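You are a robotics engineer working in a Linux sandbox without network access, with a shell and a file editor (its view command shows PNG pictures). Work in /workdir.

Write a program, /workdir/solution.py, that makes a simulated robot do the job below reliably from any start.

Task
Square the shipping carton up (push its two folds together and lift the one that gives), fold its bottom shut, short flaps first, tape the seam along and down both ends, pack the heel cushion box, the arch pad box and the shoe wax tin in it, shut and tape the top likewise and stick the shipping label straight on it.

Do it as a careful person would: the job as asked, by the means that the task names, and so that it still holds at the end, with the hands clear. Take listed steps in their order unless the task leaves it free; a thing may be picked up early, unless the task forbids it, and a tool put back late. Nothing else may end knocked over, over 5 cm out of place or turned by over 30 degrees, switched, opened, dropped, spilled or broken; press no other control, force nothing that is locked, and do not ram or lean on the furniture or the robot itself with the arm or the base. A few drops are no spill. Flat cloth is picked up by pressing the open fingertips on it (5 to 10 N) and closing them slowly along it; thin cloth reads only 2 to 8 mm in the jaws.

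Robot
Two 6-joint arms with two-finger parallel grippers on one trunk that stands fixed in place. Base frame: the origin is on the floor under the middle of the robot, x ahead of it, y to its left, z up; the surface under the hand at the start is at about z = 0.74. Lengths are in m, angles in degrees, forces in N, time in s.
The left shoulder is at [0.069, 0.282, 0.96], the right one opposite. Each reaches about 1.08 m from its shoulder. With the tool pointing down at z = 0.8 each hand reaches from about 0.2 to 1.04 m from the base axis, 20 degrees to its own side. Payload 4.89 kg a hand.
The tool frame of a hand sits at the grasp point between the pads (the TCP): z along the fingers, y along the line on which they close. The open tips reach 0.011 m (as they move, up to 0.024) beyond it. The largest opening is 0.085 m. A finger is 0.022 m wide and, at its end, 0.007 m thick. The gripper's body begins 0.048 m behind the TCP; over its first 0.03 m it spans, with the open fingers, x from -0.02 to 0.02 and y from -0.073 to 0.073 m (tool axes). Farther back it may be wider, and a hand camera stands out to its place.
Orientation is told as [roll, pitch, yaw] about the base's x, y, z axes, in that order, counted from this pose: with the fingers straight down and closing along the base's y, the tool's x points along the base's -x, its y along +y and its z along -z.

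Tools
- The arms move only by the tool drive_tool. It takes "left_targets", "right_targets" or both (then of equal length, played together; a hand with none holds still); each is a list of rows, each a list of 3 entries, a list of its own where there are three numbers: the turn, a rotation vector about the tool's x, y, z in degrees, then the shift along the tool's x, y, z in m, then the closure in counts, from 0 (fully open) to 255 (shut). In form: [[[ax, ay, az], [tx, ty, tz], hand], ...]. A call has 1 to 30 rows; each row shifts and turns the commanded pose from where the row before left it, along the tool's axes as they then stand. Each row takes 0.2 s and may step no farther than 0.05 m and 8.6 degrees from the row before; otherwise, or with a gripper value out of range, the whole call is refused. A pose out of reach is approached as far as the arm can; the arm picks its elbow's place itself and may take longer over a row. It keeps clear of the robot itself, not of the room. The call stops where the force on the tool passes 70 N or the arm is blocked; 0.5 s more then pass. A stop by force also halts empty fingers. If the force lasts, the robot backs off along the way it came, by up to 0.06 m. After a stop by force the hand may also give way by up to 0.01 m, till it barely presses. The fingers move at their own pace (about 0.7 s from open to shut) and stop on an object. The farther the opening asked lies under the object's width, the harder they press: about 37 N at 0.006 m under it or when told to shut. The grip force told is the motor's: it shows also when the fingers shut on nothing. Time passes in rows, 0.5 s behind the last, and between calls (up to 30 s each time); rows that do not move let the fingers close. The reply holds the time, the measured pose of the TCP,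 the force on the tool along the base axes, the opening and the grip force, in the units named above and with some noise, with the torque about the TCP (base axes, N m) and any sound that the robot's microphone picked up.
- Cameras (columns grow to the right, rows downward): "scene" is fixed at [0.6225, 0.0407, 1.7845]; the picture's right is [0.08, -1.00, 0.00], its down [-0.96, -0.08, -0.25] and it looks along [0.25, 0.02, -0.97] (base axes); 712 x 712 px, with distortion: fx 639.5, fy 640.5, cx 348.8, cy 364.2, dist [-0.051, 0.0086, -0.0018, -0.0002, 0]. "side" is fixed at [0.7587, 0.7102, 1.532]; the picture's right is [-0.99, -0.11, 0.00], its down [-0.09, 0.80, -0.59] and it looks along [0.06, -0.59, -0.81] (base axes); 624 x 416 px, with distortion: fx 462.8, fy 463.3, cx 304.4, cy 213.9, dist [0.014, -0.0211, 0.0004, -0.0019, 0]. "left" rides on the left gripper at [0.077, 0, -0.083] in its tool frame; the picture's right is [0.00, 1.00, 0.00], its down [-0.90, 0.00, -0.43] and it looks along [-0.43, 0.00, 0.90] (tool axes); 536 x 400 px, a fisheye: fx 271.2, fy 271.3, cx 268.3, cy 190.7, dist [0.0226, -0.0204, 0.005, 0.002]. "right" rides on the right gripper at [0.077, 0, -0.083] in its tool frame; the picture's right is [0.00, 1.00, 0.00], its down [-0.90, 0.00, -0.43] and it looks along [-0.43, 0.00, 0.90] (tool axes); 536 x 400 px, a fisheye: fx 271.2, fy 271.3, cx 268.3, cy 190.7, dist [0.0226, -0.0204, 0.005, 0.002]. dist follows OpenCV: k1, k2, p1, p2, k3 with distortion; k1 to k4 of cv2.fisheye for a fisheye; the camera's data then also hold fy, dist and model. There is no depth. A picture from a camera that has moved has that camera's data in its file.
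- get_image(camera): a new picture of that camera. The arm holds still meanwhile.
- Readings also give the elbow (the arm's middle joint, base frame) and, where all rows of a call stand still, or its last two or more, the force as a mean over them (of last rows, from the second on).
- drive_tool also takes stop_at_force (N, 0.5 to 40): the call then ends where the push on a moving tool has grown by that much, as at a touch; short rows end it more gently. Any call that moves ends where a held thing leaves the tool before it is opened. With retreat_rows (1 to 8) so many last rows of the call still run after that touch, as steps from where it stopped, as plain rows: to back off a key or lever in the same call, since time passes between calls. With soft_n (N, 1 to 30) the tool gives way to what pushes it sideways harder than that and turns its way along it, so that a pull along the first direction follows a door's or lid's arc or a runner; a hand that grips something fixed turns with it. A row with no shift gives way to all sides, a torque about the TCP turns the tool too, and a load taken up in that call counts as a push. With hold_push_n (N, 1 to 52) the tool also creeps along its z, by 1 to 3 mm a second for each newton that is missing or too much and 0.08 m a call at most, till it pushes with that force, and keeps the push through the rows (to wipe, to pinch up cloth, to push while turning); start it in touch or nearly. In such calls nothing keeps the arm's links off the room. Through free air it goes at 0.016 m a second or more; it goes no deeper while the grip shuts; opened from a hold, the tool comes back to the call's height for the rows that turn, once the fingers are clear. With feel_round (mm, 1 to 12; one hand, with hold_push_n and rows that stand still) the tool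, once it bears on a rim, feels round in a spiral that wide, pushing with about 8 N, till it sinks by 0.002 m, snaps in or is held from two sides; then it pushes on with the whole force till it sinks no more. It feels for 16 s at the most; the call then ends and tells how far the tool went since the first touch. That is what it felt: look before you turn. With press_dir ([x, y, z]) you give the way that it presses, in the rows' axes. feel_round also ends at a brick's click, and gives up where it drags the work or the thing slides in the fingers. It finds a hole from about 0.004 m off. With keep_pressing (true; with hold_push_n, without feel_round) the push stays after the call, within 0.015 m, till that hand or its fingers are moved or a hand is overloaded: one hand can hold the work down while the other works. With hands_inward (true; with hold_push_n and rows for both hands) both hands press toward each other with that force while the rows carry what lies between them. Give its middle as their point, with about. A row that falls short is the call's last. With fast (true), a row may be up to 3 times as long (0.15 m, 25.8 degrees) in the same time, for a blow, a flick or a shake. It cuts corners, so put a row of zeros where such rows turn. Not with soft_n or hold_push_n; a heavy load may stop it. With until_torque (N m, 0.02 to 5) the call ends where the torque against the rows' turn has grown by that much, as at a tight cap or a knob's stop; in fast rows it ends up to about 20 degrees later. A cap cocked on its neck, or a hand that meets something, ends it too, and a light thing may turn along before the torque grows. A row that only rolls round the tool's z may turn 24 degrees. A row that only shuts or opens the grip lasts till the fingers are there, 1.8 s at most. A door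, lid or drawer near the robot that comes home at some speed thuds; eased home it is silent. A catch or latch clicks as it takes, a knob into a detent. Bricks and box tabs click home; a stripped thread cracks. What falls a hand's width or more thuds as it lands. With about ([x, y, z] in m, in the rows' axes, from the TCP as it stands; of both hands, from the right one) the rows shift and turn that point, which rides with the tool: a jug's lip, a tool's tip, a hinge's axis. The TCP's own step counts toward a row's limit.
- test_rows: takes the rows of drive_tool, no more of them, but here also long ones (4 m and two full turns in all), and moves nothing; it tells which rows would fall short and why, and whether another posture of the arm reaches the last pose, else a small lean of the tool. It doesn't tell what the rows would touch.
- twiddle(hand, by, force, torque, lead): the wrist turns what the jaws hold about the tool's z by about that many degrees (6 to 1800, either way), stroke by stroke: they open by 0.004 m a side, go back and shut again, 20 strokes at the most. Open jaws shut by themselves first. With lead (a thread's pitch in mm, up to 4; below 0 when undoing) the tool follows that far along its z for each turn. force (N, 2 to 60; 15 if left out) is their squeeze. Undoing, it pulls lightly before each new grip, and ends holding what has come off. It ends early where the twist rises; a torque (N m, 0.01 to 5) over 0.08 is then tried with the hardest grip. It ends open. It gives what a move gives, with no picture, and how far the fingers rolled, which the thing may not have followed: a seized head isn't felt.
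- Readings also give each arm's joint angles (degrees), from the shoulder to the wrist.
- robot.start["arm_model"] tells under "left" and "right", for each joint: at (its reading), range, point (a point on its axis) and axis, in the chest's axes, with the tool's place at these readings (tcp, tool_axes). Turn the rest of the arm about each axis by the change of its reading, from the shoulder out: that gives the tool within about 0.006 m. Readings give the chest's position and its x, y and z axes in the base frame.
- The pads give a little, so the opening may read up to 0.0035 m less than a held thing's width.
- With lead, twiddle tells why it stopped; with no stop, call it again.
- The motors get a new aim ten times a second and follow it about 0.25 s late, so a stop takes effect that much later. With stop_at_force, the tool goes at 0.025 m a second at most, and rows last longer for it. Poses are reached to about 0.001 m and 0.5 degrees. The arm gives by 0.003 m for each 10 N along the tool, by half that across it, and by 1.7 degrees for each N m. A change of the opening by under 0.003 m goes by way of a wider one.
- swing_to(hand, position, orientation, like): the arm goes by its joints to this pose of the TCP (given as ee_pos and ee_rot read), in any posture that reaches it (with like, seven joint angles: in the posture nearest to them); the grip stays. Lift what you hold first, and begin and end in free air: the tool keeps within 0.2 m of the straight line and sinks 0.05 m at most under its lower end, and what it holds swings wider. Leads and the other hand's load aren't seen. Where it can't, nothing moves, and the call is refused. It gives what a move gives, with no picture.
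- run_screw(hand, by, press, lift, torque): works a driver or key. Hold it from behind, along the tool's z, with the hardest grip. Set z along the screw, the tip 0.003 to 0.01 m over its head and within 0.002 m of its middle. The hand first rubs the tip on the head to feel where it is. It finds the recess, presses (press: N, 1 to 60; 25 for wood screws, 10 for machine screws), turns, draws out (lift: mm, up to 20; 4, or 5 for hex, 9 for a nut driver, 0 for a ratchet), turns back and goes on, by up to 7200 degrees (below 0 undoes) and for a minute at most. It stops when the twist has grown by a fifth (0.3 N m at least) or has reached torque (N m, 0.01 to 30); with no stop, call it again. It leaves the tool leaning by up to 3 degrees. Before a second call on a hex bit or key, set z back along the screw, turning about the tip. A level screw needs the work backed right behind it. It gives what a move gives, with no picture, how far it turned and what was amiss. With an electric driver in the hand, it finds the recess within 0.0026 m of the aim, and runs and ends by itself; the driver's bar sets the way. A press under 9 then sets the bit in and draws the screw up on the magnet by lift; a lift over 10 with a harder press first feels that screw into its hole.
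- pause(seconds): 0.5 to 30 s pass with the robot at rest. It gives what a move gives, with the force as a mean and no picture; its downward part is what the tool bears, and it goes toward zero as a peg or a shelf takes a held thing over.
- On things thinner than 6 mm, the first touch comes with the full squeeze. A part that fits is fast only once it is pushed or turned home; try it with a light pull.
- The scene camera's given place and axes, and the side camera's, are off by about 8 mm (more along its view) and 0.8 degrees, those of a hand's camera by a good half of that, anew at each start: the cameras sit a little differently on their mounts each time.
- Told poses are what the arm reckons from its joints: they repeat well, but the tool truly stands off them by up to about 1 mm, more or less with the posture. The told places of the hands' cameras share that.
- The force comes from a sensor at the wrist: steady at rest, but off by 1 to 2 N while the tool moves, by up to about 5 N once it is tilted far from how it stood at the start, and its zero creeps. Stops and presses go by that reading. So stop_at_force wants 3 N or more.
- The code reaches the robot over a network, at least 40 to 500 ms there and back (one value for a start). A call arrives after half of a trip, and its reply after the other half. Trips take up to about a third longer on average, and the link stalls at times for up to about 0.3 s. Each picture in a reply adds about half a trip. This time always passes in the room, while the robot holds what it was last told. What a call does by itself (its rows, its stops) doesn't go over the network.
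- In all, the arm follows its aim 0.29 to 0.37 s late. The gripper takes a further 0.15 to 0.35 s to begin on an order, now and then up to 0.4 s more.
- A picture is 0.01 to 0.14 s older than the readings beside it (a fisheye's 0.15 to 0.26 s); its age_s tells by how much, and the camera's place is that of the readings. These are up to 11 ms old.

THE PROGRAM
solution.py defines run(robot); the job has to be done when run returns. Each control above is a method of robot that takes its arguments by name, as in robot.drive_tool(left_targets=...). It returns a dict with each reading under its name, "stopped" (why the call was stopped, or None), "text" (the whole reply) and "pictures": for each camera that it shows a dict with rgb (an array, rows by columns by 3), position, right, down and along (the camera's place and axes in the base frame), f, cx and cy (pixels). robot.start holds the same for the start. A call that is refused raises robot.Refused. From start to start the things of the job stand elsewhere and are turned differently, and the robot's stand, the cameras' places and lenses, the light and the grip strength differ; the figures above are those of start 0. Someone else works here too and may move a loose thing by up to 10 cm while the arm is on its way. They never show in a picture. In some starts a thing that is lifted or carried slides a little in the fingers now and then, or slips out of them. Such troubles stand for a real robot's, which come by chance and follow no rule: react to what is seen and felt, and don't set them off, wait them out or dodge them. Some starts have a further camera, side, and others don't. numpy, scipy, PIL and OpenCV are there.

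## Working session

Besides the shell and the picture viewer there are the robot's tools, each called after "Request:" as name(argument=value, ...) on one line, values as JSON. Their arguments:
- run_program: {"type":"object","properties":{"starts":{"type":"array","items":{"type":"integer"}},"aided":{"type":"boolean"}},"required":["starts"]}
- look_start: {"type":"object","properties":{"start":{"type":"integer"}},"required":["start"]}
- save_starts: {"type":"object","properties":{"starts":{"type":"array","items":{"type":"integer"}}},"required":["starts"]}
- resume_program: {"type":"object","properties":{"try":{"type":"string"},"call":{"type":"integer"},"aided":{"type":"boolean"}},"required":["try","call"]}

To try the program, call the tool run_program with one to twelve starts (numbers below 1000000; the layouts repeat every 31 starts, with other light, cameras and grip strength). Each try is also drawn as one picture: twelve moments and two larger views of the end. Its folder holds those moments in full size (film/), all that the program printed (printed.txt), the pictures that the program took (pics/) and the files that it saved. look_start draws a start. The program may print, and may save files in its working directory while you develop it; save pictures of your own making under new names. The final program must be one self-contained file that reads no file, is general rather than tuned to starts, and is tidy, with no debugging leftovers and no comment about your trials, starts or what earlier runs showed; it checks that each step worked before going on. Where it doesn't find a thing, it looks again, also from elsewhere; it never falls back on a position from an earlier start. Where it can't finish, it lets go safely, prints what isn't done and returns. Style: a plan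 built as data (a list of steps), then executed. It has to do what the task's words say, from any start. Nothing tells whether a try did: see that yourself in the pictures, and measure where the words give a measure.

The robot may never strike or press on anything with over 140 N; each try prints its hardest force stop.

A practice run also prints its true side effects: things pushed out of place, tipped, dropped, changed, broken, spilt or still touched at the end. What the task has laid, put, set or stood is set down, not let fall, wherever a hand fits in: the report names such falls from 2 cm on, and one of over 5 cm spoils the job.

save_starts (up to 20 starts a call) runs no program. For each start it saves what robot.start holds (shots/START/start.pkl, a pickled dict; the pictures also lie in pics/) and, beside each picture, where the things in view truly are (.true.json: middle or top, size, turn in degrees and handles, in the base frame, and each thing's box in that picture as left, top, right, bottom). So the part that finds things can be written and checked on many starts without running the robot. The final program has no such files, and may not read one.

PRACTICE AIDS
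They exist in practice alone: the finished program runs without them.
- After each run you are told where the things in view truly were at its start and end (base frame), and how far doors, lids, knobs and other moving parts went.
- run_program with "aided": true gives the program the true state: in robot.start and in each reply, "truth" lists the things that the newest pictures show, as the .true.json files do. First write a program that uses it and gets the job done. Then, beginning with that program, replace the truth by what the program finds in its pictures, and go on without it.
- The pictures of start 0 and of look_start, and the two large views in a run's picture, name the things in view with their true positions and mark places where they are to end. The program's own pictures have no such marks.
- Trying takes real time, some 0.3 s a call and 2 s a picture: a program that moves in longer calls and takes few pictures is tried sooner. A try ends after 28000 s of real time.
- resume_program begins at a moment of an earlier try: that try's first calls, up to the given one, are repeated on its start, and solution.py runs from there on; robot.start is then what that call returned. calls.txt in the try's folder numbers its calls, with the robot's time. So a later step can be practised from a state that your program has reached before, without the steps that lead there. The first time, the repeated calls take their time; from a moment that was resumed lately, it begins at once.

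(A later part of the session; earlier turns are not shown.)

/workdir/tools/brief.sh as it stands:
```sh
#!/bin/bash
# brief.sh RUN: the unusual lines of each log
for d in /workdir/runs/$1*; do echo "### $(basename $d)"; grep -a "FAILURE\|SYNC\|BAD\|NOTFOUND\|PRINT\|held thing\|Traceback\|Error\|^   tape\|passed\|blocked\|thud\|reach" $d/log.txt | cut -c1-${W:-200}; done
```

Request:
run_program(starts=[94,97,100,102,105,110,120,123])

```text
start 94: the program ran to its end; ended at 837 s after 363 calls; force stops 0; side effects: none; picture: runs/043_start94/film.png
truly, at the start (base frame, m): shipping carton middle [0.788, 0.12, 0.742], turned -90.0 degrees; heel cushion box middle [0.821, 0.389, 0.767], turned 29.0 degrees; shipping carton inside top [0.743, 0.12, 0.833], turned -90.0 degrees; arch pad box middle [0.782, 0.459, 0.764], turned 29.0 degrees; shoe wax tin middle [0.743, 0.528, 0.761], turned 29.0 degrees; shipping label middle [0.709, -0.29, 0.815], turned -90.0 degrees; shipping carton back bottom flap middle [0.692, -0.06, 0.752], turned to 0.0 degrees (shut 90.0, open 0.0); shipping carton right bottom flap middle [0.696, -0.08, 0.745], turned to -0.0 degrees (shut 90.0, open 0.0); shipping carton left bottom flap middle [0.696, 0.14, 0.749], turned to 0.0 degrees (shut 90.0, open 0.0); shipping carton front bottom flap middle [0.692, 0.12, 0.742], turned to 0.0 degrees (shut 90.0, open 0.0); order board middle [0.783, 0.457, 0.744], turned 29.0 degrees; shipping carton back wall middle [0.788, -0.06, 0.752], turned to 178.0 degrees (shut 90.0, open 0.0); shipping carton right wall middle [0.788, -0.08, 0.745], turned to 2.0 degrees (shut 90.0, open 0.0); shipping carton left wall middle [0.788, 0.14, 0.749], turned to 2.0 degrees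 (shut 90.0, open 0.0); label feeder middle [0.723, -0.29, 0.777], turned -90.0 degrees; shipping carton back top flap middle [0.884, -0.06, 0.752], turned to 0.0 degrees (shut 90.0, open 0.0)
truly, at the end (base frame, m): shipping carton middle [0.794, 0.111, 0.792], turned -40.0 degrees; heel cushion box middle [0.727, 0.088, 0.765], turned 51.0 degrees; shipping carton inside top [0.736, 0.041, 0.748], turned -40.0 degrees; arch pad box middle [0.776, 0.036, 0.762], turned 50.0 degrees; shoe wax tin middle [0.676, 0.022, 0.76], turned 35.0 degrees; shipping label middle [0.715, 0.008, 0.845], turned -130.0 degrees; label feeder middle [0.723, -0.29, 0.777], turned -90.0 degrees; order board middle [0.783, 0.457, 0.744], turned 29.0 degrees; red tape gun middle [0.888, -0.353, 0.769], turned 89.0 degrees; shipping carton left top flap middle [0.687, 0.083, 0.839], turned to 89.9 degrees (shut 90.0, open 0.0); shipping carton left wall middle [0.651, 0.111, 0.792], turned to 88.8 degrees (shut 90.0, open 0.0); shipping carton front top flap middle [0.765, 0.076, 0.843], turned to 90.1 degrees (shut 90.0, open 0.0)
truly, parts that move: shipping carton back bottom flap turns from 90 (shut) to 0 (open) degrees: 0 at the start, 0 to 90.3 on the way, 90 at the end; shipping carton right bottom flap turns from 90 (shut) to 0 (open) degrees: -0 at the start, -0 to 122.6 on the way, 89.7 at the end; shipping carton left bottom flap turns from 90 (shut) to 0 (open) degrees: 0 at the start, 0 to 115.8 on the way, 89.7 at the end; shipping carton front bottom flap turns from 90 (shut) to 0 (open) degrees: 0 at the start, 0 to 90.3 on the way, 90 at the end; shipping carton back wall turns from 90 (shut) to 0 (open) degrees: 178 at the start, 48.7 to 178 on the way, 91.2 at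 the end; shipping carton right wall turns from 90 (shut) to 0 (open) degrees: 2 at the start, 2 to 131.3 on the way, 88.8 at the end; shipping carton left wall turns from 90 (shut) to 0 (open) degrees: 2 at the start, 2 to 131.3 on the way, 88.8 at the end; shipping carton back top flap turns from 90 (shut) to 0 (open) degrees: 0 at the start, -0.2 to 90.3 on the way, 90 at the end
The carton is packed, taped and labelled.

start 97: the program ran to its end; ended at 732 s after 384 calls; force stops 0; side effects: none; picture: runs/043_start97/film.png
truly, at the start (base frame, m): shipping carton middle [0.788, 0.02, 0.742], turned -90.0 degrees; heel cushion box middle [0.736, 0.272, 0.767], turned -81.0 degrees; shipping carton inside top [0.743, 0.02, 0.833], turned -90.0 degrees; arch pad box middle [0.815, 0.285, 0.764], turned -81.0 degrees; shoe wax tin middle [0.893, 0.298, 0.761], turned -81.0 degrees; shipping label middle [0.709, -0.39, 0.815], turned -90.0 degrees; shipping carton back bottom flap middle [0.692, -0.16, 0.752], turned to 0.0 degrees (shut 90.0, open 0.0); shipping carton right bottom flap middle [0.696, -0.18, 0.745], turned to -0.0 degrees (shut 90.0, open 0.0); shipping carton back wall middle [0.788, -0.16, 0.752], turned to 178.0 degrees (shut 90.0, open 0.0); label feeder middle [0.723, -0.39, 0.777], turned -90.0 degrees; shipping carton front bottom flap middle [0.692, 0.02, 0.742], turned to 0.0 degrees (shut 90.0, open 0.0); shipping carton left bottom flap middle [0.696, 0.04, 0.749], turned to 0.0 degrees (shut 90.0, open 0.0); order board middle [0.813, 0.285, 0.744], turned -81.0 degrees; shipping carton left wall middle [0.788, 0.04, 0.749], turned to 2.0 degrees (shut 90.0, open 0.0); shipping carton back top flap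 middle [0.884, -0.16, 0.752], turned to 0.0 degrees (shut 90.0, open 0.0)
truly, at the end (base frame, m): shipping carton middle [0.796, 0.041, 0.792], turned -41.0 degrees; heel cushion box middle [0.731, 0.016, 0.765], turned -129.0 degrees; shipping carton inside top [0.736, -0.028, 0.748], turned -41.0 degrees; arch pad box middle [0.779, -0.034, 0.762], turned -132.0 degrees; shoe wax tin middle [0.677, -0.048, 0.76], turned -71.0 degrees; shipping label middle [0.715, -0.06, 0.845], turned -131.0 degrees; label feeder middle [0.723, -0.39, 0.777], turned -90.0 degrees; order board middle [0.813, 0.285, 0.744], turned -80.0 degrees; red tape gun middle [0.89, -0.456, 0.769], turned 89.0 degrees; shipping carton back wall middle [0.68, -0.101, 0.792], turned to 92.1 degrees (shut 90.0, open 0.0); shipping carton back top flap middle [0.71, -0.067, 0.843], turned to 90.1 degrees (shut 90.0, open 0.0)
truly, parts that move: shipping carton back bottom flap turns from 90 (shut) to 0 (open) degrees: 0 at the start, -0.9 to 90.3 on the way, 90 at the end; shipping carton right bottom flap turns from 90 (shut) to 0 (open) degrees: -0 at the start, -0 to 120.9 on the way, 89.7 at the end; shipping carton back wall turns from 90 (shut) to 0 (open) degrees: 178 at the start, 48.9 to 178 on the way, 92.1 at the end; shipping carton front bottom flap turns from 90 (shut) to 0 (open) degrees: 0 at the start, -1.4 to 90.3 on the way, 90 at the end; shipping carton left bottom flap turns from 90 (shut) to 0 (open) degrees: 0 at the start, 0 to 117.3 on the way, 89.7 at the end; shipping carton left wall turns from 90 (shut) to 0 (open) degrees: 2 at the start, 2 to 131.1 on the way, 87.9 at the end; shipping carton back top flap turns from 90 (shut) to 0 (open) degrees: 0 at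 the start, -0.1 to 90.3 on the way, 90.1 at the end; shipping carton left top flap turns from 90 (shut) to 0 (open) degrees: 0 at the start, 0 to 114.1 on the way, 89.9 at the end
Trouble while trying to pack the shoe wax tin: the shoe wax tin is not in the fingers.
The carton is packed, taped and labelled.

start 100: the program ran to its end; ended at 755 s after 377 calls; force stops 0; side effects: none; picture: runs/043_start100/film.png
truly, at the start (base frame, m): shipping carton middle [0.787, 0.09, 0.742], turned -81.0 degrees; heel cushion box middle [0.922, 0.392, 0.767], turned 70.0 degrees; shipping carton inside top [0.743, 0.083, 0.833], turned -81.0 degrees; arch pad box middle [0.847, 0.42, 0.764], turned 70.0 degrees; shoe wax tin middle [0.772, 0.448, 0.761], turned 70.0 degrees; shipping label middle [0.726, -0.318, 0.815], turned -99.0 degrees; label feeder middle [0.74, -0.32, 0.777], turned -99.0 degrees; shipping carton back bottom flap middle [0.719, -0.102, 0.752], turned to 0.0 degrees (shut 90.0, open 0.0); shipping carton back wall middle [0.814, -0.087, 0.752], turned to 178.0 degrees (shut 90.0, open 0.0); red tape gun middle [0.898, -0.332, 0.769], turned 87.0 degrees; shipping carton back top flap middle [0.909, -0.073, 0.752], turned to 0.0 degrees (shut 90.0, open 0.0); shipping carton front bottom flap middle [0.692, 0.076, 0.742], turned to 0.0 degrees (shut 90.0, open 0.0); shipping carton left bottom flap middle [0.692, 0.096, 0.749], turned to 0.0 degrees (shut 90.0, open 0.0); shipping carton left wall middle [0.784, 0.11, 0.749], turned to 2.0 degrees (shut 90.0, open 0.0); order board middle [0.848, 0.419, 0.744], turned 70.0 degrees
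truly, at the end (base frame, m): shipping carton middle [0.798, 0.114, 0.792], turned -40.0 degrees; heel cushion box middle [0.731, 0.088, 0.765], turned 51.0 degrees; shipping carton inside top [0.739, 0.043, 0.748], turned -40.0 degrees; arch pad box middle [0.781, 0.038, 0.762], turned 50.0 degrees; shoe wax tin middle [0.677, 0.025, 0.76], turned 76.0 degrees; shipping label middle [0.715, 0.013, 0.845], turned -130.0 degrees; label feeder middle [0.74, -0.32, 0.777], turned -99.0 degrees; order board middle [0.848, 0.419, 0.744], turned 70.0 degrees; shipping carton left top flap middle [0.69, 0.085, 0.839], turned to 89.8 degrees (shut 90.0, open 0.0); shipping carton left wall middle [0.654, 0.114, 0.792], turned to 89.1 degrees (shut 90.0, open 0.0); red tape gun middle [0.897, -0.328, 0.769], turned 85.0 degrees; shipping carton front top flap middle [0.769, 0.078, 0.843], turned to 90.1 degrees (shut 90.0, open 0.0)
truly, parts that move: shipping carton back bottom flap turns from 90 (shut) to 0 (open) degrees: 0 at the start, 0 to 90.3 on the way, 90 at the end; shipping carton back wall turns from 90 (shut) to 0 (open) degrees: 178 at the start, 48.6 to 178 on the way, 90.9 at the end; shipping carton back top flap turns from 90 (shut) to 0 (open) degrees: 0 at the start, 0 to 90.3 on the way, 90 at the end; shipping carton front bottom flap turns from 90 (shut) to 0 (open) degrees: 0 at the start, 0 to 90.3 on the way, 90 at the end; shipping carton left bottom flap turns from 90 (shut) to 0 (open) degrees: 0 at the start, 0 to 115.4 on the way, 89.7 at the end; shipping carton left wall turns from 90 (shut) to 0 (open) degrees: 2 at the start, 2 to 131.4 on the way, 89.1 at the end; shipping carton left top flap turns from 90 (shut) to 0 (open) degrees: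 0 at the start, 0 to 113.3 on the way, 89.8 at the end; shipping carton front top flap turns from 90 (shut) to 0 (open) degrees: 0 at the start, -1 to 90.3 on the way, 90.1 at the end
The carton is packed, taped and labelled.

start 102: the program ran to its end; ended at 732 s after 378 calls; force stops 0; side effects: none; picture: runs/043_start102/film.png
truly, at the start (base frame, m): shipping carton middle [0.754, -0.005, 0.742], turned -96.0 degrees; heel cushion box middle [0.743, 0.345, 0.767], turned -134.0 degrees; shipping carton inside top [0.71, 0.0, 0.833], turned -96.0 degrees; arch pad box middle [0.8, 0.289, 0.764], turned -134.0 degrees; shoe wax tin middle [0.857, 0.234, 0.761], turned -134.0 degrees; shipping label middle [0.704, -0.373, 0.815], turned -110.0 degrees; shipping carton back bottom flap middle [0.639, -0.173, 0.752], turned to 0.0 degrees (shut 90.0, open 0.0); shipping carton right bottom flap middle [0.641, -0.194, 0.745], turned to -0.0 degrees (shut 90.0, open 0.0); shipping carton back wall middle [0.735, -0.184, 0.752], turned to 178.0 degrees (shut 90.0, open 0.0); label feeder middle [0.717, -0.378, 0.777], turned -110.0 degrees; order board middle [0.799, 0.29, 0.744], turned -134.0 degrees; shipping carton front bottom flap middle [0.658, 0.006, 0.742], turned to 0.0 degrees (shut 90.0, open 0.0); shipping carton right top flap middle [0.825, -0.213, 0.745], turned to -0.0 degrees (shut 90.0, open 0.0); shipping carton back top flap middle [0.831, -0.194, 0.752], turned to 0.0 degrees (shut 90.0, open 0.0); shipping carton left bottom flap middle [0.664, 0.025, 0.749], turned to 0.0 degrees (shut 90.0, open 0.0); shipping carton left wall middle [0.756, 0.015, 0.749], turned to 2.0 degrees (shut 90.0, open 0.0)
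truly, at the end (base frame, m): shipping carton middle [0.797, 0.009, 0.792], turned -39.0 degrees; heel cushion box middle [0.733, -0.016, 0.765], turned -128.0 degrees; shipping carton inside top [0.739, -0.062, 0.748], turned -39.0 degrees; arch pad box middle [0.781, -0.068, 0.762], turned -129.0 degrees; shoe wax tin middle [0.679, -0.079, 0.76], turned -128.0 degrees; shipping label middle [0.718, -0.093, 0.845], turned -129.0 degrees; label feeder middle [0.717, -0.378, 0.777], turned -110.0 degrees; order board middle [0.799, 0.29, 0.744], turned -134.0 degrees; shipping carton back top flap middle [0.711, -0.099, 0.843], turned to 90.1 degrees (shut 90.0, open 0.0); shipping carton back wall middle [0.683, -0.134, 0.792], turned to 90.6 degrees (shut 90.0, open 0.0); red tape gun middle [0.887, -0.445, 0.769], turned 86.0 degrees; shipping carton right top flap middle [0.791, -0.105, 0.839], turned to 89.9 degrees (shut 90.0, open 0.0)
truly, parts that move: shipping carton back bottom flap turns from 90 (shut) to 0 (open) degrees: 0 at the start, 0 to 90.3 on the way, 90 at the end; shipping carton right bottom flap turns from 90 (shut) to 0 (open) degrees: -0 at the start, -0 to 122.2 on the way, 89.7 at the end; shipping carton back wall turns from 90 (shut) to 0 (open) degrees: 178 at the start, 48.4 to 178 on the way, 90.6 at the end; shipping carton front bottom flap turns from 90 (shut) to 0 (open) degrees: 0 at the start, 0 to 90.3 on the way, 90 at the end; shipping carton right top flap turns from 90 (shut) to 0 (open) degrees: -0 at the start, -0 to 112.8 on the way, 89.9 at the end; shipping carton back top flap turns from 90 (shut) to 0 (open) degrees: 0 at the start, -0.1 to 90.3 on the way, 90.1 at the end; shipping carton left bottom flap turns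 from 90 (shut) to 0 (open) degrees: 0 at the start, 0 to 116.8 on the way, 89.7 at the end; shipping carton left wall turns from 90 (shut) to 0 (open) degrees: 2 at the start, 2 to 131.6 on the way, 89.4 at the end
The carton is packed, taped and labelled.

start 105: the program ran to its end; ended at 874 s after 375 calls; force stops 0; side effects: none; picture: runs/043_start105/film.png
truly, at the start (base frame, m): shipping carton middle [0.749, 0.076, 0.742], turned -73.0 degrees; heel cushion box middle [0.705, 0.305, 0.767], turned -59.0 degrees; shipping carton inside top [0.706, 0.063, 0.833], turned -73.0 degrees; arch pad box middle [0.774, 0.347, 0.764], turned -59.0 degrees; shoe wax tin middle [0.841, 0.388, 0.761], turned -59.0 degrees; shipping label middle [0.726, -0.386, 0.815], turned -89.0 degrees; shipping carton back bottom flap middle [0.71, -0.124, 0.752], turned to 0.0 degrees (shut 90.0, open 0.0); shipping carton back wall middle [0.802, -0.096, 0.752], turned to 178.0 degrees (shut 90.0, open 0.0); shipping carton front bottom flap middle [0.657, 0.048, 0.742], turned to 0.0 degrees (shut 90.0, open 0.0); shipping carton left bottom flap middle [0.655, 0.068, 0.749], turned to 0.0 degrees (shut 90.0, open 0.0); label feeder middle [0.74, -0.386, 0.777], turned -89.0 degrees; order board middle [0.772, 0.345, 0.744], turned -59.0 degrees; shipping carton back top flap middle [0.894, -0.068, 0.752], turned to 0.0 degrees (shut 90.0, open 0.0); shipping carton left wall middle [0.743, 0.095, 0.749], turned to 2.0 degrees (shut 90.0, open 0.0); shipping carton front top flap middle [0.841, 0.104, 0.742], turned to 0.0 degrees (shut 90.0, open 0.0); shipping carton left top flap middle [0.832, 0.123, 0.749], turned to 0.0 degrees (shut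 90.0, open 0.0)
truly, at the end (base frame, m): shipping carton middle [0.795, 0.073, 0.792], turned -39.0 degrees; heel cushion box middle [0.729, 0.047, 0.765], turned -127.0 degrees; shipping carton inside top [0.737, 0.001, 0.748], turned -39.0 degrees; arch pad box middle [0.778, -0.003, 0.762], turned -129.0 degrees; shoe wax tin middle [0.679, -0.019, 0.76], turned -49.0 degrees; shipping label middle [0.716, -0.03, 0.845], turned -129.0 degrees; label feeder middle [0.74, -0.386, 0.777], turned -89.0 degrees; order board middle [0.772, 0.345, 0.744], turned -59.0 degrees; red tape gun middle [0.921, -0.415, 0.769], turned 89.0 degrees
truly, parts that move: shipping carton back bottom flap turns from 90 (shut) to 0 (open) degrees: 0 at the start, 0 to 90.3 on the way, 90 at the end; shipping carton back wall turns from 90 (shut) to 0 (open) degrees: 178 at the start, 48.2 to 178 on the way, 90.8 at the end; shipping carton front bottom flap turns from 90 (shut) to 0 (open) degrees: 0 at the start, 0 to 90.3 on the way, 90 at the end; shipping carton left bottom flap turns from 90 (shut) to 0 (open) degrees: 0 at the start, 0 to 118.8 on the way, 89.7 at the end; shipping carton back top flap turns from 90 (shut) to 0 (open) degrees: 0 at the start, -0.1 to 90.3 on the way, 90 at the end; shipping carton left wall turns from 90 (shut) to 0 (open) degrees: 2 at the start, 2 to 131.8 on the way, 89.2 at the end; shipping carton front top flap turns from 90 (shut) to 0 (open) degrees: 0 at the start, -1.1 to 90.3 on the way, 90.1 at the end; shipping carton left top flap turns from 90 (shut) to 0 (open) degrees: 0 at the start, 0 to 114.3 on the way, 89.9 at the end
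The carton is packed, taped and labelled.

start 110: the program ran to its end; ended at 970 s after 406 calls; force stops 0; side effects: none; picture: runs/043_start110/film.png
truly, at the start (base frame, m): shipping carton middle [0.794, 0.037, 0.742], turned -91.0 degrees; heel cushion box middle [0.742, 0.417, 0.767], turned -154.0 degrees; shipping carton inside top [0.749, 0.037, 0.833], turned -91.0 degrees; arch pad box middle [0.778, 0.345, 0.764], turned -154.0 degrees; shoe wax tin middle [0.813, 0.274, 0.761], turned -154.0 degrees; shipping label middle [0.726, -0.356, 0.815], turned -87.0 degrees; shipping carton back bottom flap middle [0.695, -0.142, 0.752], turned to 0.0 degrees (shut 90.0, open 0.0); order board middle [0.777, 0.347, 0.744], turned -154.0 degrees; label feeder middle [0.74, -0.355, 0.777], turned -87.0 degrees; shipping carton back wall middle [0.791, -0.143, 0.752], turned to 178.0 degrees (shut 90.0, open 0.0); shipping carton front bottom flap middle [0.697, 0.038, 0.742], turned to 0.0 degrees (shut 90.0, open 0.0); shipping carton left bottom flap middle [0.702, 0.058, 0.749], turned to 0.0 degrees (shut 90.0, open 0.0); shipping carton back top flap middle [0.887, -0.145, 0.752], turned to 0.0 degrees (shut 90.0, open 0.0); shipping carton right top flap middle [0.883, -0.165, 0.745], turned to -0.0 degrees (shut 90.0, open 0.0); shipping carton left wall middle [0.794, 0.057, 0.749], turned to 2.0 degrees (shut 90.0, open 0.0)
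truly, at the end (base frame, m): shipping carton middle [0.797, 0.062, 0.792], turned -39.0 degrees; heel cushion box middle [0.732, 0.034, 0.765], turned -129.0 degrees; shipping carton inside top [0.739, -0.009, 0.748], turned -39.0 degrees; arch pad box middle [0.783, -0.016, 0.762], turned -129.0 degrees; shoe wax tin middle [0.677, -0.03, 0.76], turned -148.0 degrees; shipping label middle [0.717, -0.042, 0.845], turned -130.0 degrees; label feeder middle [0.74, -0.355, 0.777], turned -87.0 degrees; order board middle [0.777, 0.347, 0.744], turned -154.0 degrees; red tape gun middle [0.911, -0.394, 0.769], turned 90.0 degrees; shipping carton back wall middle [0.684, -0.083, 0.792], turned to 91.3 degrees (shut 90.0, open 0.0); shipping carton back top flap middle [0.712, -0.047, 0.843], turned to 90.0 degrees (shut 90.0, open 0.0)
truly, parts that move: shipping carton back bottom flap turns from 90 (shut) to 0 (open) degrees: 0 at the start, 0 to 90.3 on the way, 90 at the end; shipping carton back wall turns from 90 (shut) to 0 (open) degrees: 178 at the start, 48.7 to 178 on the way, 91.3 at the end; shipping carton front bottom flap turns from 90 (shut) to 0 (open) degrees: 0 at the start, 0 to 90.3 on the way, 90 at the end; shipping carton left bottom flap turns from 90 (shut) to 0 (open) degrees: 0 at the start, 0 to 115.5 on the way, 89.7 at the end; shipping carton back top flap turns from 90 (shut) to 0 (open) degrees: 0 at the start, -0.4 to 90.3 on the way, 90 at the end; shipping carton right top flap turns from 90 (shut) to 0 (open) degrees: -0 at the start, -0 to 113.7 on the way, 89.9 at the end; shipping carton left wall turns from 90 (shut) to 0 (open) degrees: 2 at the start, 2 to 131.3 on the way, 88.7 at the end; shipping carton left top flap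 turns from 90 (shut) to 0 (open) degrees: 0 at the start, 0 to 114.3 on the way, 89.9 at the end
Trouble while trying to tape the top: a move was stopped in row 8 (right hand): the held thing left the tool.
The carton is packed, taped and labelled.

start 120: the program ran to its end; ended at 1309 s after 617 calls; force stops 0; side effects: none; picture: runs/043_start120/film.png
truly, at the start (base frame, m): shipping carton middle [0.837, 0.052, 0.742], turned -87.0 degrees; heel cushion box middle [0.879, 0.239, 0.767], turned 4.0 degrees; shipping carton inside top [0.793, 0.049, 0.833], turned -87.0 degrees; arch pad box middle [0.873, 0.319, 0.764], turned 4.0 degrees; shoe wax tin middle [0.867, 0.398, 0.761], turned 4.0 degrees; shipping label middle [0.724, -0.323, 0.815], turned -77.0 degrees; label feeder middle [0.738, -0.319, 0.777], turned -77.0 degrees; shipping carton back bottom flap middle [0.75, -0.133, 0.752], turned to 0.0 degrees (shut 90.0, open 0.0); order board middle [0.873, 0.317, 0.744], turned 4.0 degrees
truly, at the end (base frame, m): shipping carton middle [0.819, 0.039, 0.792], turned -27.0 degrees; heel cushion box middle [0.759, 0.0, 0.765], turned 63.0 degrees; shipping carton inside top [0.777, -0.042, 0.748], turned -27.0 degrees; arch pad box middle [0.818, -0.039, 0.762], turned 63.0 degrees; shoe wax tin middle [0.72, -0.073, 0.76], turned 19.0 degrees; shipping label middle [0.724, -0.323, 0.815], turned -77.0 degrees; label feeder middle [0.738, -0.319, 0.777], turned -77.0 degrees; shipping carton back wall middle [0.738, -0.126, 0.792], turned to 91.2 degrees (shut 90.0, open 0.0); order board middle [0.873, 0.317, 0.744], turned 4.0 degrees; shipping carton back top flap middle [0.759, -0.085, 0.843], turned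 to 90.0 degrees (shut 90.0, open 0.0)
truly, parts that move: shipping carton back bottom flap turns from 90 (shut) to 0 (open) degrees: 0 at the start, 0 to 90.3 on the way, 90 at the end; shipping carton left wall turns from 90 (shut) to 0 (open) degrees: 2 at the start, 2 to 132.8 on the way, 88.8 at the end; shipping carton left bottom flap turns from 90 (shut) to 0 (open) degrees: 0 at the start, 0 to 115 on the way, 89.8 at the end; shipping carton front bottom flap turns from 90 (shut) to 0 (open) degrees: 0 at the start, -2.8 to 90.3 on the way, 90 at the end; shipping carton left top flap turns from 90 (shut) to 0 (open) degrees: 0 at the start, 0 to 113.1 on the way, 90 at the end; shipping carton back wall turns from 90 (shut) to 0 (open) degrees: 178 at the start, 47.2 to 178 on the way, 91.2 at the end; shipping carton front top flap turns from 90 (shut) to 0 (open) degrees: 0 at the start, -1 to 90.3 on the way, 90.2 at the end; shipping carton back top flap turns from 90 (shut) to 0 (open) degrees: 0 at the start, 0 to 90.3 on the way, 90 at the end
Trouble while trying to tape the top: the tape gun has slipped out of the fingers.
Trouble while trying to check the top tape: the tape does not cover the seam.
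Trouble while trying to check the top tape: the tape does not cover the seam.
Trouble while trying to check the top tape: the tape does not cover the seam.
Trouble while trying to check the top tape: the tape does not cover the seam.
Not done: check the top tape; peel the label off the feeder; stick the label on; check the label; take the hands away.

start 123: the program ran to its end; ended at 853 s after 380 calls; force stops 0; side effects: none; picture: runs/043_start123/film.png
truly, at the start (base frame, m): heel cushion box middle [0.933, 0.338, 0.767], turned 147.0 degrees; shipping carton inside top [0.787, -0.006, 0.833], turned -86.0 degrees; arch pad box middle [0.889, 0.271, 0.764], turned 147.0 degrees; shoe wax tin middle [0.846, 0.205, 0.761], turned 147.0 degrees; shipping label middle [0.672, -0.383, 0.815], turned -85.0 degrees; shipping carton back bottom flap middle [0.75, -0.19, 0.752], turned to 0.0 degrees (shut 90.0, open 0.0); label feeder middle [0.686, -0.381, 0.777], turned -85.0 degrees; shipping carton right bottom flap middle [0.755, -0.209, 0.745], turned to -0.0 degrees (shut 90.0, open 0.0); shipping carton front bottom flap middle [0.736, -0.01, 0.742], turned to 0.0 degrees (shut 90.0, open 0.0); shipping carton left bottom flap middle [0.738, 0.01, 0.749], turned to 0.0 degrees (shut 90.0, open 0.0)
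truly, at the end (base frame, m): shipping carton middle [0.795, 0.015, 0.792], turned -39.0 degrees; heel cushion box middle [0.73, -0.012, 0.765], turned -128.0 degrees; shipping carton inside top [0.738, -0.056, 0.748], turned -39.0 degrees; arch pad box middle [0.78, -0.062, 0.762], turned -129.0 degrees; shoe wax tin middle [0.678, -0.076, 0.76], turned 152.0 degrees; shipping label middle [0.716, -0.089, 0.845], turned -130.0 degrees; label feeder middle [0.686, -0.381, 0.777], turned -85.0 degrees; shipping carton back top flap middle [0.712, -0.095, 0.843], turned to 90.1 degrees (shut 90.0, open 0.0); red tape gun middle [0.887, -0.435, 0.769], turned 77.0 degrees; shipping carton back wall middle [0.684, -0.13, 0.792], turned to 91.7 degrees (shut 90.0, open 0.0); shipping carton right top flap middle [0.79, -0.1, 0.839], turned to 89.8 degrees (shut 90.0, open 0.0)
truly, parts that move: shipping carton back bottom flap turns from 90 (shut) to 0 (open) degrees: 0 at the start, 0 to 90.3 on the way, 90 at the end; shipping carton right bottom flap turns from 90 (shut) to 0 (open) degrees: -0 at the start, -0 to 125.4 on the way, 89.7 at the end; shipping carton front bottom flap turns from 90 (shut) to 0 (open) degrees: 0 at the start, 0 to 90.3 on the way, 90 at the end; shipping carton left bottom flap turns from 90 (shut) to 0 (open) degrees: 0 at the start, 0 to 115.4 on the way, 89.7 at the end; shipping carton back wall turns from 90 (shut) to 0 (open) degrees: 178 at the start, 48.2 to 178 on the way, 91.7 at the end; shipping carton right wall turns from 90 (shut) to 0 (open) degrees: 2 at the start, 2 to 131.8 on the way, 88.3 at the end; shipping carton left wall turns from 90 (shut) to 0 (open) degrees: 2 at the start, 2 to 131.8 on the way, 88.3 at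 the end; shipping carton left top flap turns from 90 (shut) to 0 (open) degrees: 0 at the start, 0 to 113.3 on the way, 89.8 at the end
The carton is packed, taped and labelled.
```

```bash
cd /workdir; tools/brief.sh 043 | cut -c1-220 | head -120; wc -l dev/*.py
```

```text
### 043_start100
 21  40.9 make_room:1308[3] |l 752 193 791 F1.9 1.3 -2.9 o51.2 |r 752 -110 789 F2.5 -0.7 -3.1 o52.0 STOP in row 3 (left hand): the held thing left the tool; 
   SYNC left -4.2 -0.7 0.9 -0.1 -0.6 0.3
   SYNC right -4.2 0.6 2.4 0.2 -0.2 0.0
   SYNC right -0.4 1.7 0.3 0.1 -0.1 -0.0
   SYNC right 2.4 -0.2 1.0 -0.2 0.0 -0.4
   SYNC right -1.1 -1.9 1.0 -0.2 -0.2 -0.3
   tape |48 42 -18 |43 41 -20 |46 45 -18 |44 47 -12 |44 48 0 |41 46 15 |38 46 31 |- - 29 |- - 27 |- 46 - |- 45 -
   SYNC left -1.2 0.6 -1.8 -0.0 -0.2 -0.2
   SYNC right -1.3 0.2 -1.6 0.2 0.0 -0.0
   tape |48 41 -17 |43 44 -15 |43 46 -2 |41 46 16 |43 50 26 |41 48 24 |40 46 25 |- - 58 |- - 53 |- 49 - |- 48 -
   SYNC right 0.7 -0.9 1.0 -0.0 0.2 -0.3
PRINT The carton is packed, taped and labelled.
### 043_start102
 21  38.9 make_room:1308[3] |l 764 87 791 F-0.7 0.5 -0.6 o52.5 |r 765 -213 791 F-0.3 -0.4 0.6 o52.5 STOP in row 3 (left hand): the held thing left the tool; 
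   SYNC right -1.0 1.4 0.2 -0.1 -0.1 -0.1
   tape |45 39 -9 |44 39 -15 |44 42 -14 |45 45 -6 |45 45 7 |43 45 21 |42 43 34 |- - 21 |- - 19 |- 43 - |- 41 -
   tape |46 40 -14 |43 40 -11 |45 43 2 |44 45 19 |43 46 25 |44 46 19 |43 45 14 |- - 50 |- - 50 |- 48 - |- 46 -
PRINT The carton is packed, taped and labelled.
### 043_start105
 21  48.6 make_room:1308[3] |l 751 130 788 F1.5 1.1 -2.1 o51.6 |r 751 -173 787 F1.1 -1.2 -1.0 o51.1 STOP in row 3 (left hand): the held thing left the tool; 
   SYNC left -2.8 0.7 3.0 0.3 -0.6 0.2
   SYNC right -2.9 1.2 3.3 0.2 -0.1 0.0
   SYNC left -1.3 1.0 0.7 -0.0 0.3 -0.2
   SYNC left -1.1 -0.4 -1.2 0.1 -0.0 0.1
   SYNC right -0.9 1.9 -1.2 0.0 0.2 0.2
   tape |43 45 -19 |40 43 -23 |40 45 -23 |42 49 -18 |43 52 -9 |42 51 5 |42 50 18 |- - 22 |- - 14 |- 48 - |- 45 -
   SYNC left -1.1 -0.4 2.5 0.1 0.3 -0.0
   tape |43 47 -21 |39 42 -20 |39 49 -11 |41 49 4 |41 49 8 |40 52 3 |41 46 -1 |- - 53 |- - 51 |- 55 - |- 51 -
PRINT The carton is packed, taped and labelled.
### 043_start110
 21  49.0 make_room:1308[3] |l 751 124 791 F1.3 1.3 -2.4 o52.4 |r 751 -178 790 F2.3 -0.1 -3.0 o52.1 STOP in row 3 (left hand): the held thing left the tool; 
   SYNC left -3.1 -0.2 1.0 0.0 -0.2 0.1
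   SYNC right -3.2 1.5 1.5 0.2 -0.3 0.1
   SYNC right 0.7 0.4 1.3 -0.2 0.1 -0.3
   SYNC right -0.7 -1.2 -1.2 -0.2 -0.1 -0.0
   SYNC right -1.5 -0.3 0.7 0.1 -0.2 0.1
   SYNC right -0.9 2.8 -2.1 -0.0 0.3 0.1
   tape |36 49 -21 |23 42 -26 |17 49 -24 |14 50 -20 |13 51 -11 |16 52 4 |22 52 19 |- - 18 |- - 17 |- 52 - |- 52 -
   SYNC left 0.2 -1.2 1.2 -0.1 0.3 -0.0
   SYNC left -1.2 -0.3 -1.4 -0.2 -0.0 -0.1
314 743.6 tape:1620/tr[30] |r 846 -405 974 F-0.4 -1.5 -0.9 o0.0 T0.18 -0.03 0.01 g33 STOP in row 8 (right hand): the held thing left the tool;
FAILURE a move was stopped in row 8 (right hand): the held thing left the tool [('tape', 1620), ('travel', 384), ('play', 312), ('require', 1996), ('require', 26)]
PRINT Trouble while trying to tape the top: a move was stopped in row 8 (right hand): the held thing left the tool.
   SYNC left -0.0 -0.0 -2.1 -0.0 0.1 0.2
   SYNC right -1.8 -0.1 1.0 -0.1 0.1 0.7
   SYNC left -1.0 0.4 -1.9 -0.2 -0.0 -0.3
   SYNC right 0.8 3.7 -3.3 -0.4 0.7 0.5
   tape |39 43 -22 |25 43 -21 |18 49 -11 |15 53 6 |14 54 15 |15 52 15 |21 50 15 |- - 51 |- - 48 |- 56 - |- 59 -
PRINT The carton is packed, taped and labelled.
### 043_start120
 21  45.0 make_room:1308[3] |l 750 142 786 F0.0 0.0 -0.5 o52.4 |r 751 -160 786 F-0.4 -0.5 -0.3 o52.1 STOP in row 3 (left hand): the held thing left the tool; 
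   SYNC left -2.4 -0.3 1.2 -0.2 -0.3 -0.1
   SYNC right -1.3 0.8 0.9 0.3 -0.1 0.0
   SYNC left 0.8 -1.8 -0.5 0.1 -0.2 -0.0
   SYNC right 0.2 1.5 -1.0 0.1 0.2 -0.0
   SYNC right 0.7 2.2 -1.3 -0.1 0.4 0.2
   tape |9 36 -20 |12 42 -25 |15 47 -23 |23 49 -18 |27 49 -4 |34 49 13 |37 48 28 |- - 22 |- - 18 |- 53 - |- 49 -
   SYNC right 0.7 -1.0 1.0 -0.4 0.1 -0.3
   SYNC left -2.1 0.1 -0.8 -0.1 -0.1 -0.2
FAILURE the tape gun has slipped out of the fingers [('tape', 1613), ('take_gun', 1578), ('take', 1521), ('check_hold', 1542), ('see_hold', 1532), ('feel_hold', 1527), ('require', 1996), ('require', 2
PRINT Trouble while trying to tape the top: the tape gun has slipped out of the fingers.
FAILURE the tape does not cover the seam [('check_tape', 1686)]
   tape |16 40 -23 |13 43 -23 |12 47 -14 |18 47 5 |22 51 20 |27 51 16 |33 49 13 |- - 36 |- - 32 |- -0 - |- -0 - |- 1 - |- -1 - |- -3 - |- -0 - |- -3 - |- 0 - |- -0 - |- -2 - |- -3 - |- -1 -
PRINT Trouble while trying to check the top tape: the tape does not cover the seam.
   SYNC right 0.2 1.9 -2.0 -0.3 0.2 0.1
FAILURE the tape does not cover the seam [('check_tape', 1686)]
   tape |19 38 -23 |14 43 -23 |15 46 -17 |16 50 3 |21 50 18 |23 51 14 |28 51 8 |- - 19 |- - 18 |- -4 - |- 0 - |- 3 - |- -3 - |- -2 - |- 0 - |- -1 - |- 3 - |- -3 - |- -1 - |- -2 - |- 0 -
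PRINT Trouble while trying to check the top tape: the tape does not cover the seam.
   SYNC right -1.0 1.2 -2.1 0.1 0.5 -0.0
FAILURE the tape does not cover the seam [('check_tape', 1686)]
   tape |16 37 -23 |10 39 -23 |15 45 -18 |17 49 0 |22 49 16 |25 51 19 |33 50 14 |- - 26 |- - 27 |- -1 - |- 0 - |- -1 - |- -0 - |- -1 - |- 2 - |- -1 - |- -1 - |- -0 - |- -1 - |- -1 - |- 1 -
PRINT Trouble while trying to check the top tape: the tape does not cover the seam.
   SYNC right -0.7 2.7 -2.0 -0.2 0.4 0.2
FAILURE the tape does not cover the seam [('check_tape', 1686)]
   tape |20 40 -0 |15 39 -21 |13 45 -22 |18 45 -19 |19 50 -8 |22 50 8 |26 50 24 |- - - |- - - |- 0 - |- -0 - |- -1 - |- 0 - |- 2 - |- -1 - |- 0 - |- -1 - |- 0 - |- -2 - |- 2 - |- -0 -
PRINT Trouble while trying to check the top tape: the tape does not cover the seam.
PRINT Not done: check the top tape; peel the label off the feeder; stick the label on; check the label; take the hands away.
### 043_start123
 21  47.0 make_room:1308[3] |l 768 84 789 F-1.7 -0.1 0.6 o52.6 |r 732 -214 789 F-1.2 0.9 0.7 o52.6 STOP in row 3 (left hand): the held thing left the tool; 
   SYNC right -0.8 0.5 -1.2 -0.0 -0.2 -0.0
   SYNC right 0.5 -1.0 1.2 -0.2 0.0 -0.0
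   SYNC left -1.3 -1.0 -0.4 -0.1 -0.1 -0.0
   SYNC right 1.1 1.0 0.3 -0.3 0.4 -0.1
   SYNC right 0.2 1.7 -0.8 0.0 0.3 0.2
   tape |17 41 -18 |11 43 -22 |12 46 -21 |15 47 -16 |19 48 -3 |24 48 12 |28 47 28 |- - 22 |- - 23 |- 47 - |- 45 -
190 434.9 carry:1424[8] |l 739 85 807 F-1.3 2.9 -0.4 o50.4 |r 740 -194 808 F-1.9 2.4 1.3 o50.4 STOP in row 7 (left hand): the held thing left the tool; 
   SYNC right 1.9 1.3 -1.0 0.2 0.1 0.3
   tape |23 42 -19 |14 44 -17 |14 47 -4 |15 49 13 |18 50 22 |23 48 16 |30 48 10 |- - 49 |- - 47 |- 51 - |- 50 -
PRINT The carton is packed, taped and labelled.
### 043_start94
   SYNC right -1.0 2.2 -2.8 0.2 0.3 -0.2
   tape |8 42 -15 |-4 41 -18 |-7 42 -15 |-7 46 -9 |-5 48 2 |-1 47 16 |5 46 30 |- - 22 |- - 19 |- 45 - |- 43 -
   SYNC left -2.1 0.1 0.6 0.1 -0.1 -0.3
   SYNC left -1.2 1.4 -0.6 0.1 -0.2 0.2
   SYNC right -2.7 1.6 -2.1 0.0 0.5 0.0
   tape |17 39 -16 |0 42 -13 |-5 45 -0 |-5 47 15 |-4 48 19 |-0 48 10 |6 47 5 |- - 47 |- - 44 |- 47 - |- 47 -
   SYNC right 1.3 -0.3 -0.8 -0.1 -0.1 0.0
PRINT The carton is packed, taped and labelled.
### 043_start97
   SYNC right -1.4 0.4 0.7 0.2 -0.0 -0.1
   SYNC right 0.2 1.0 -2.2 0.2 0.4 -0.1
   SYNC right -0.4 4.6 -3.8 -0.2 0.5 0.2
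   tape |39 46 -20 |36 46 -25 |37 48 -25 |38 50 -21 |41 50 -13 |41 51 2 |42 50 18 |- - 18 |- - 17 |- 50 - |- 47 -
   SYNC left 0.9 -1.2 0.0 0.0 0.2 -0.2
   SYNC left 0.7 -0.4 1.3 -0.1 -0.0 0.1
   SYNC left -1.3 0.1 1.2 -0.1 0.3 0.0
FAILURE the shoe wax tin is not in the fingers [('pack', 1706), ('take', 1514)]
PRINT Trouble while trying to pack the shoe wax tin: the shoe wax tin is not in the fingers.
   SYNC left -1.1 1.2 0.1 -0.1 -0.4 -0.2
   SYNC left 0.4 1.2 -1.1 0.1 0.2 0.2
   tape |38 46 -23 |35 46 -23 |36 49 -15 |39 50 0 |39 52 8 |40 54 3 |42 50 3 |- - 50 |- - 45 |- 53 - |- 55 -
PRINT The carton is packed, taped and labelled.
   452 dev/core.py
   162 dev/dbg.py
    39 dev/dbg_old.py
    19 dev/e1.py
    29 dev/e10.py
    15 dev/e11.py
    25 dev/e12.py
    31 dev/e13.py
    19 dev/e2.py
    28 dev/e3.py
    27 dev/e4.py
    42 dev/e5.py
    34 dev/e6.py
    38 dev/e7.py
    34 dev/e8.py
     7 dev/e9.py
   743 dev/job.py
    47 dev/kin.py
    96 dev/lib0.py
    44 dev/ops.py
    21 dev/s1.py
   178 dev/scene.py
   507 dev/sight.py
    12 dev/tp.py
    33 dev/x1.py
  2682 total
```

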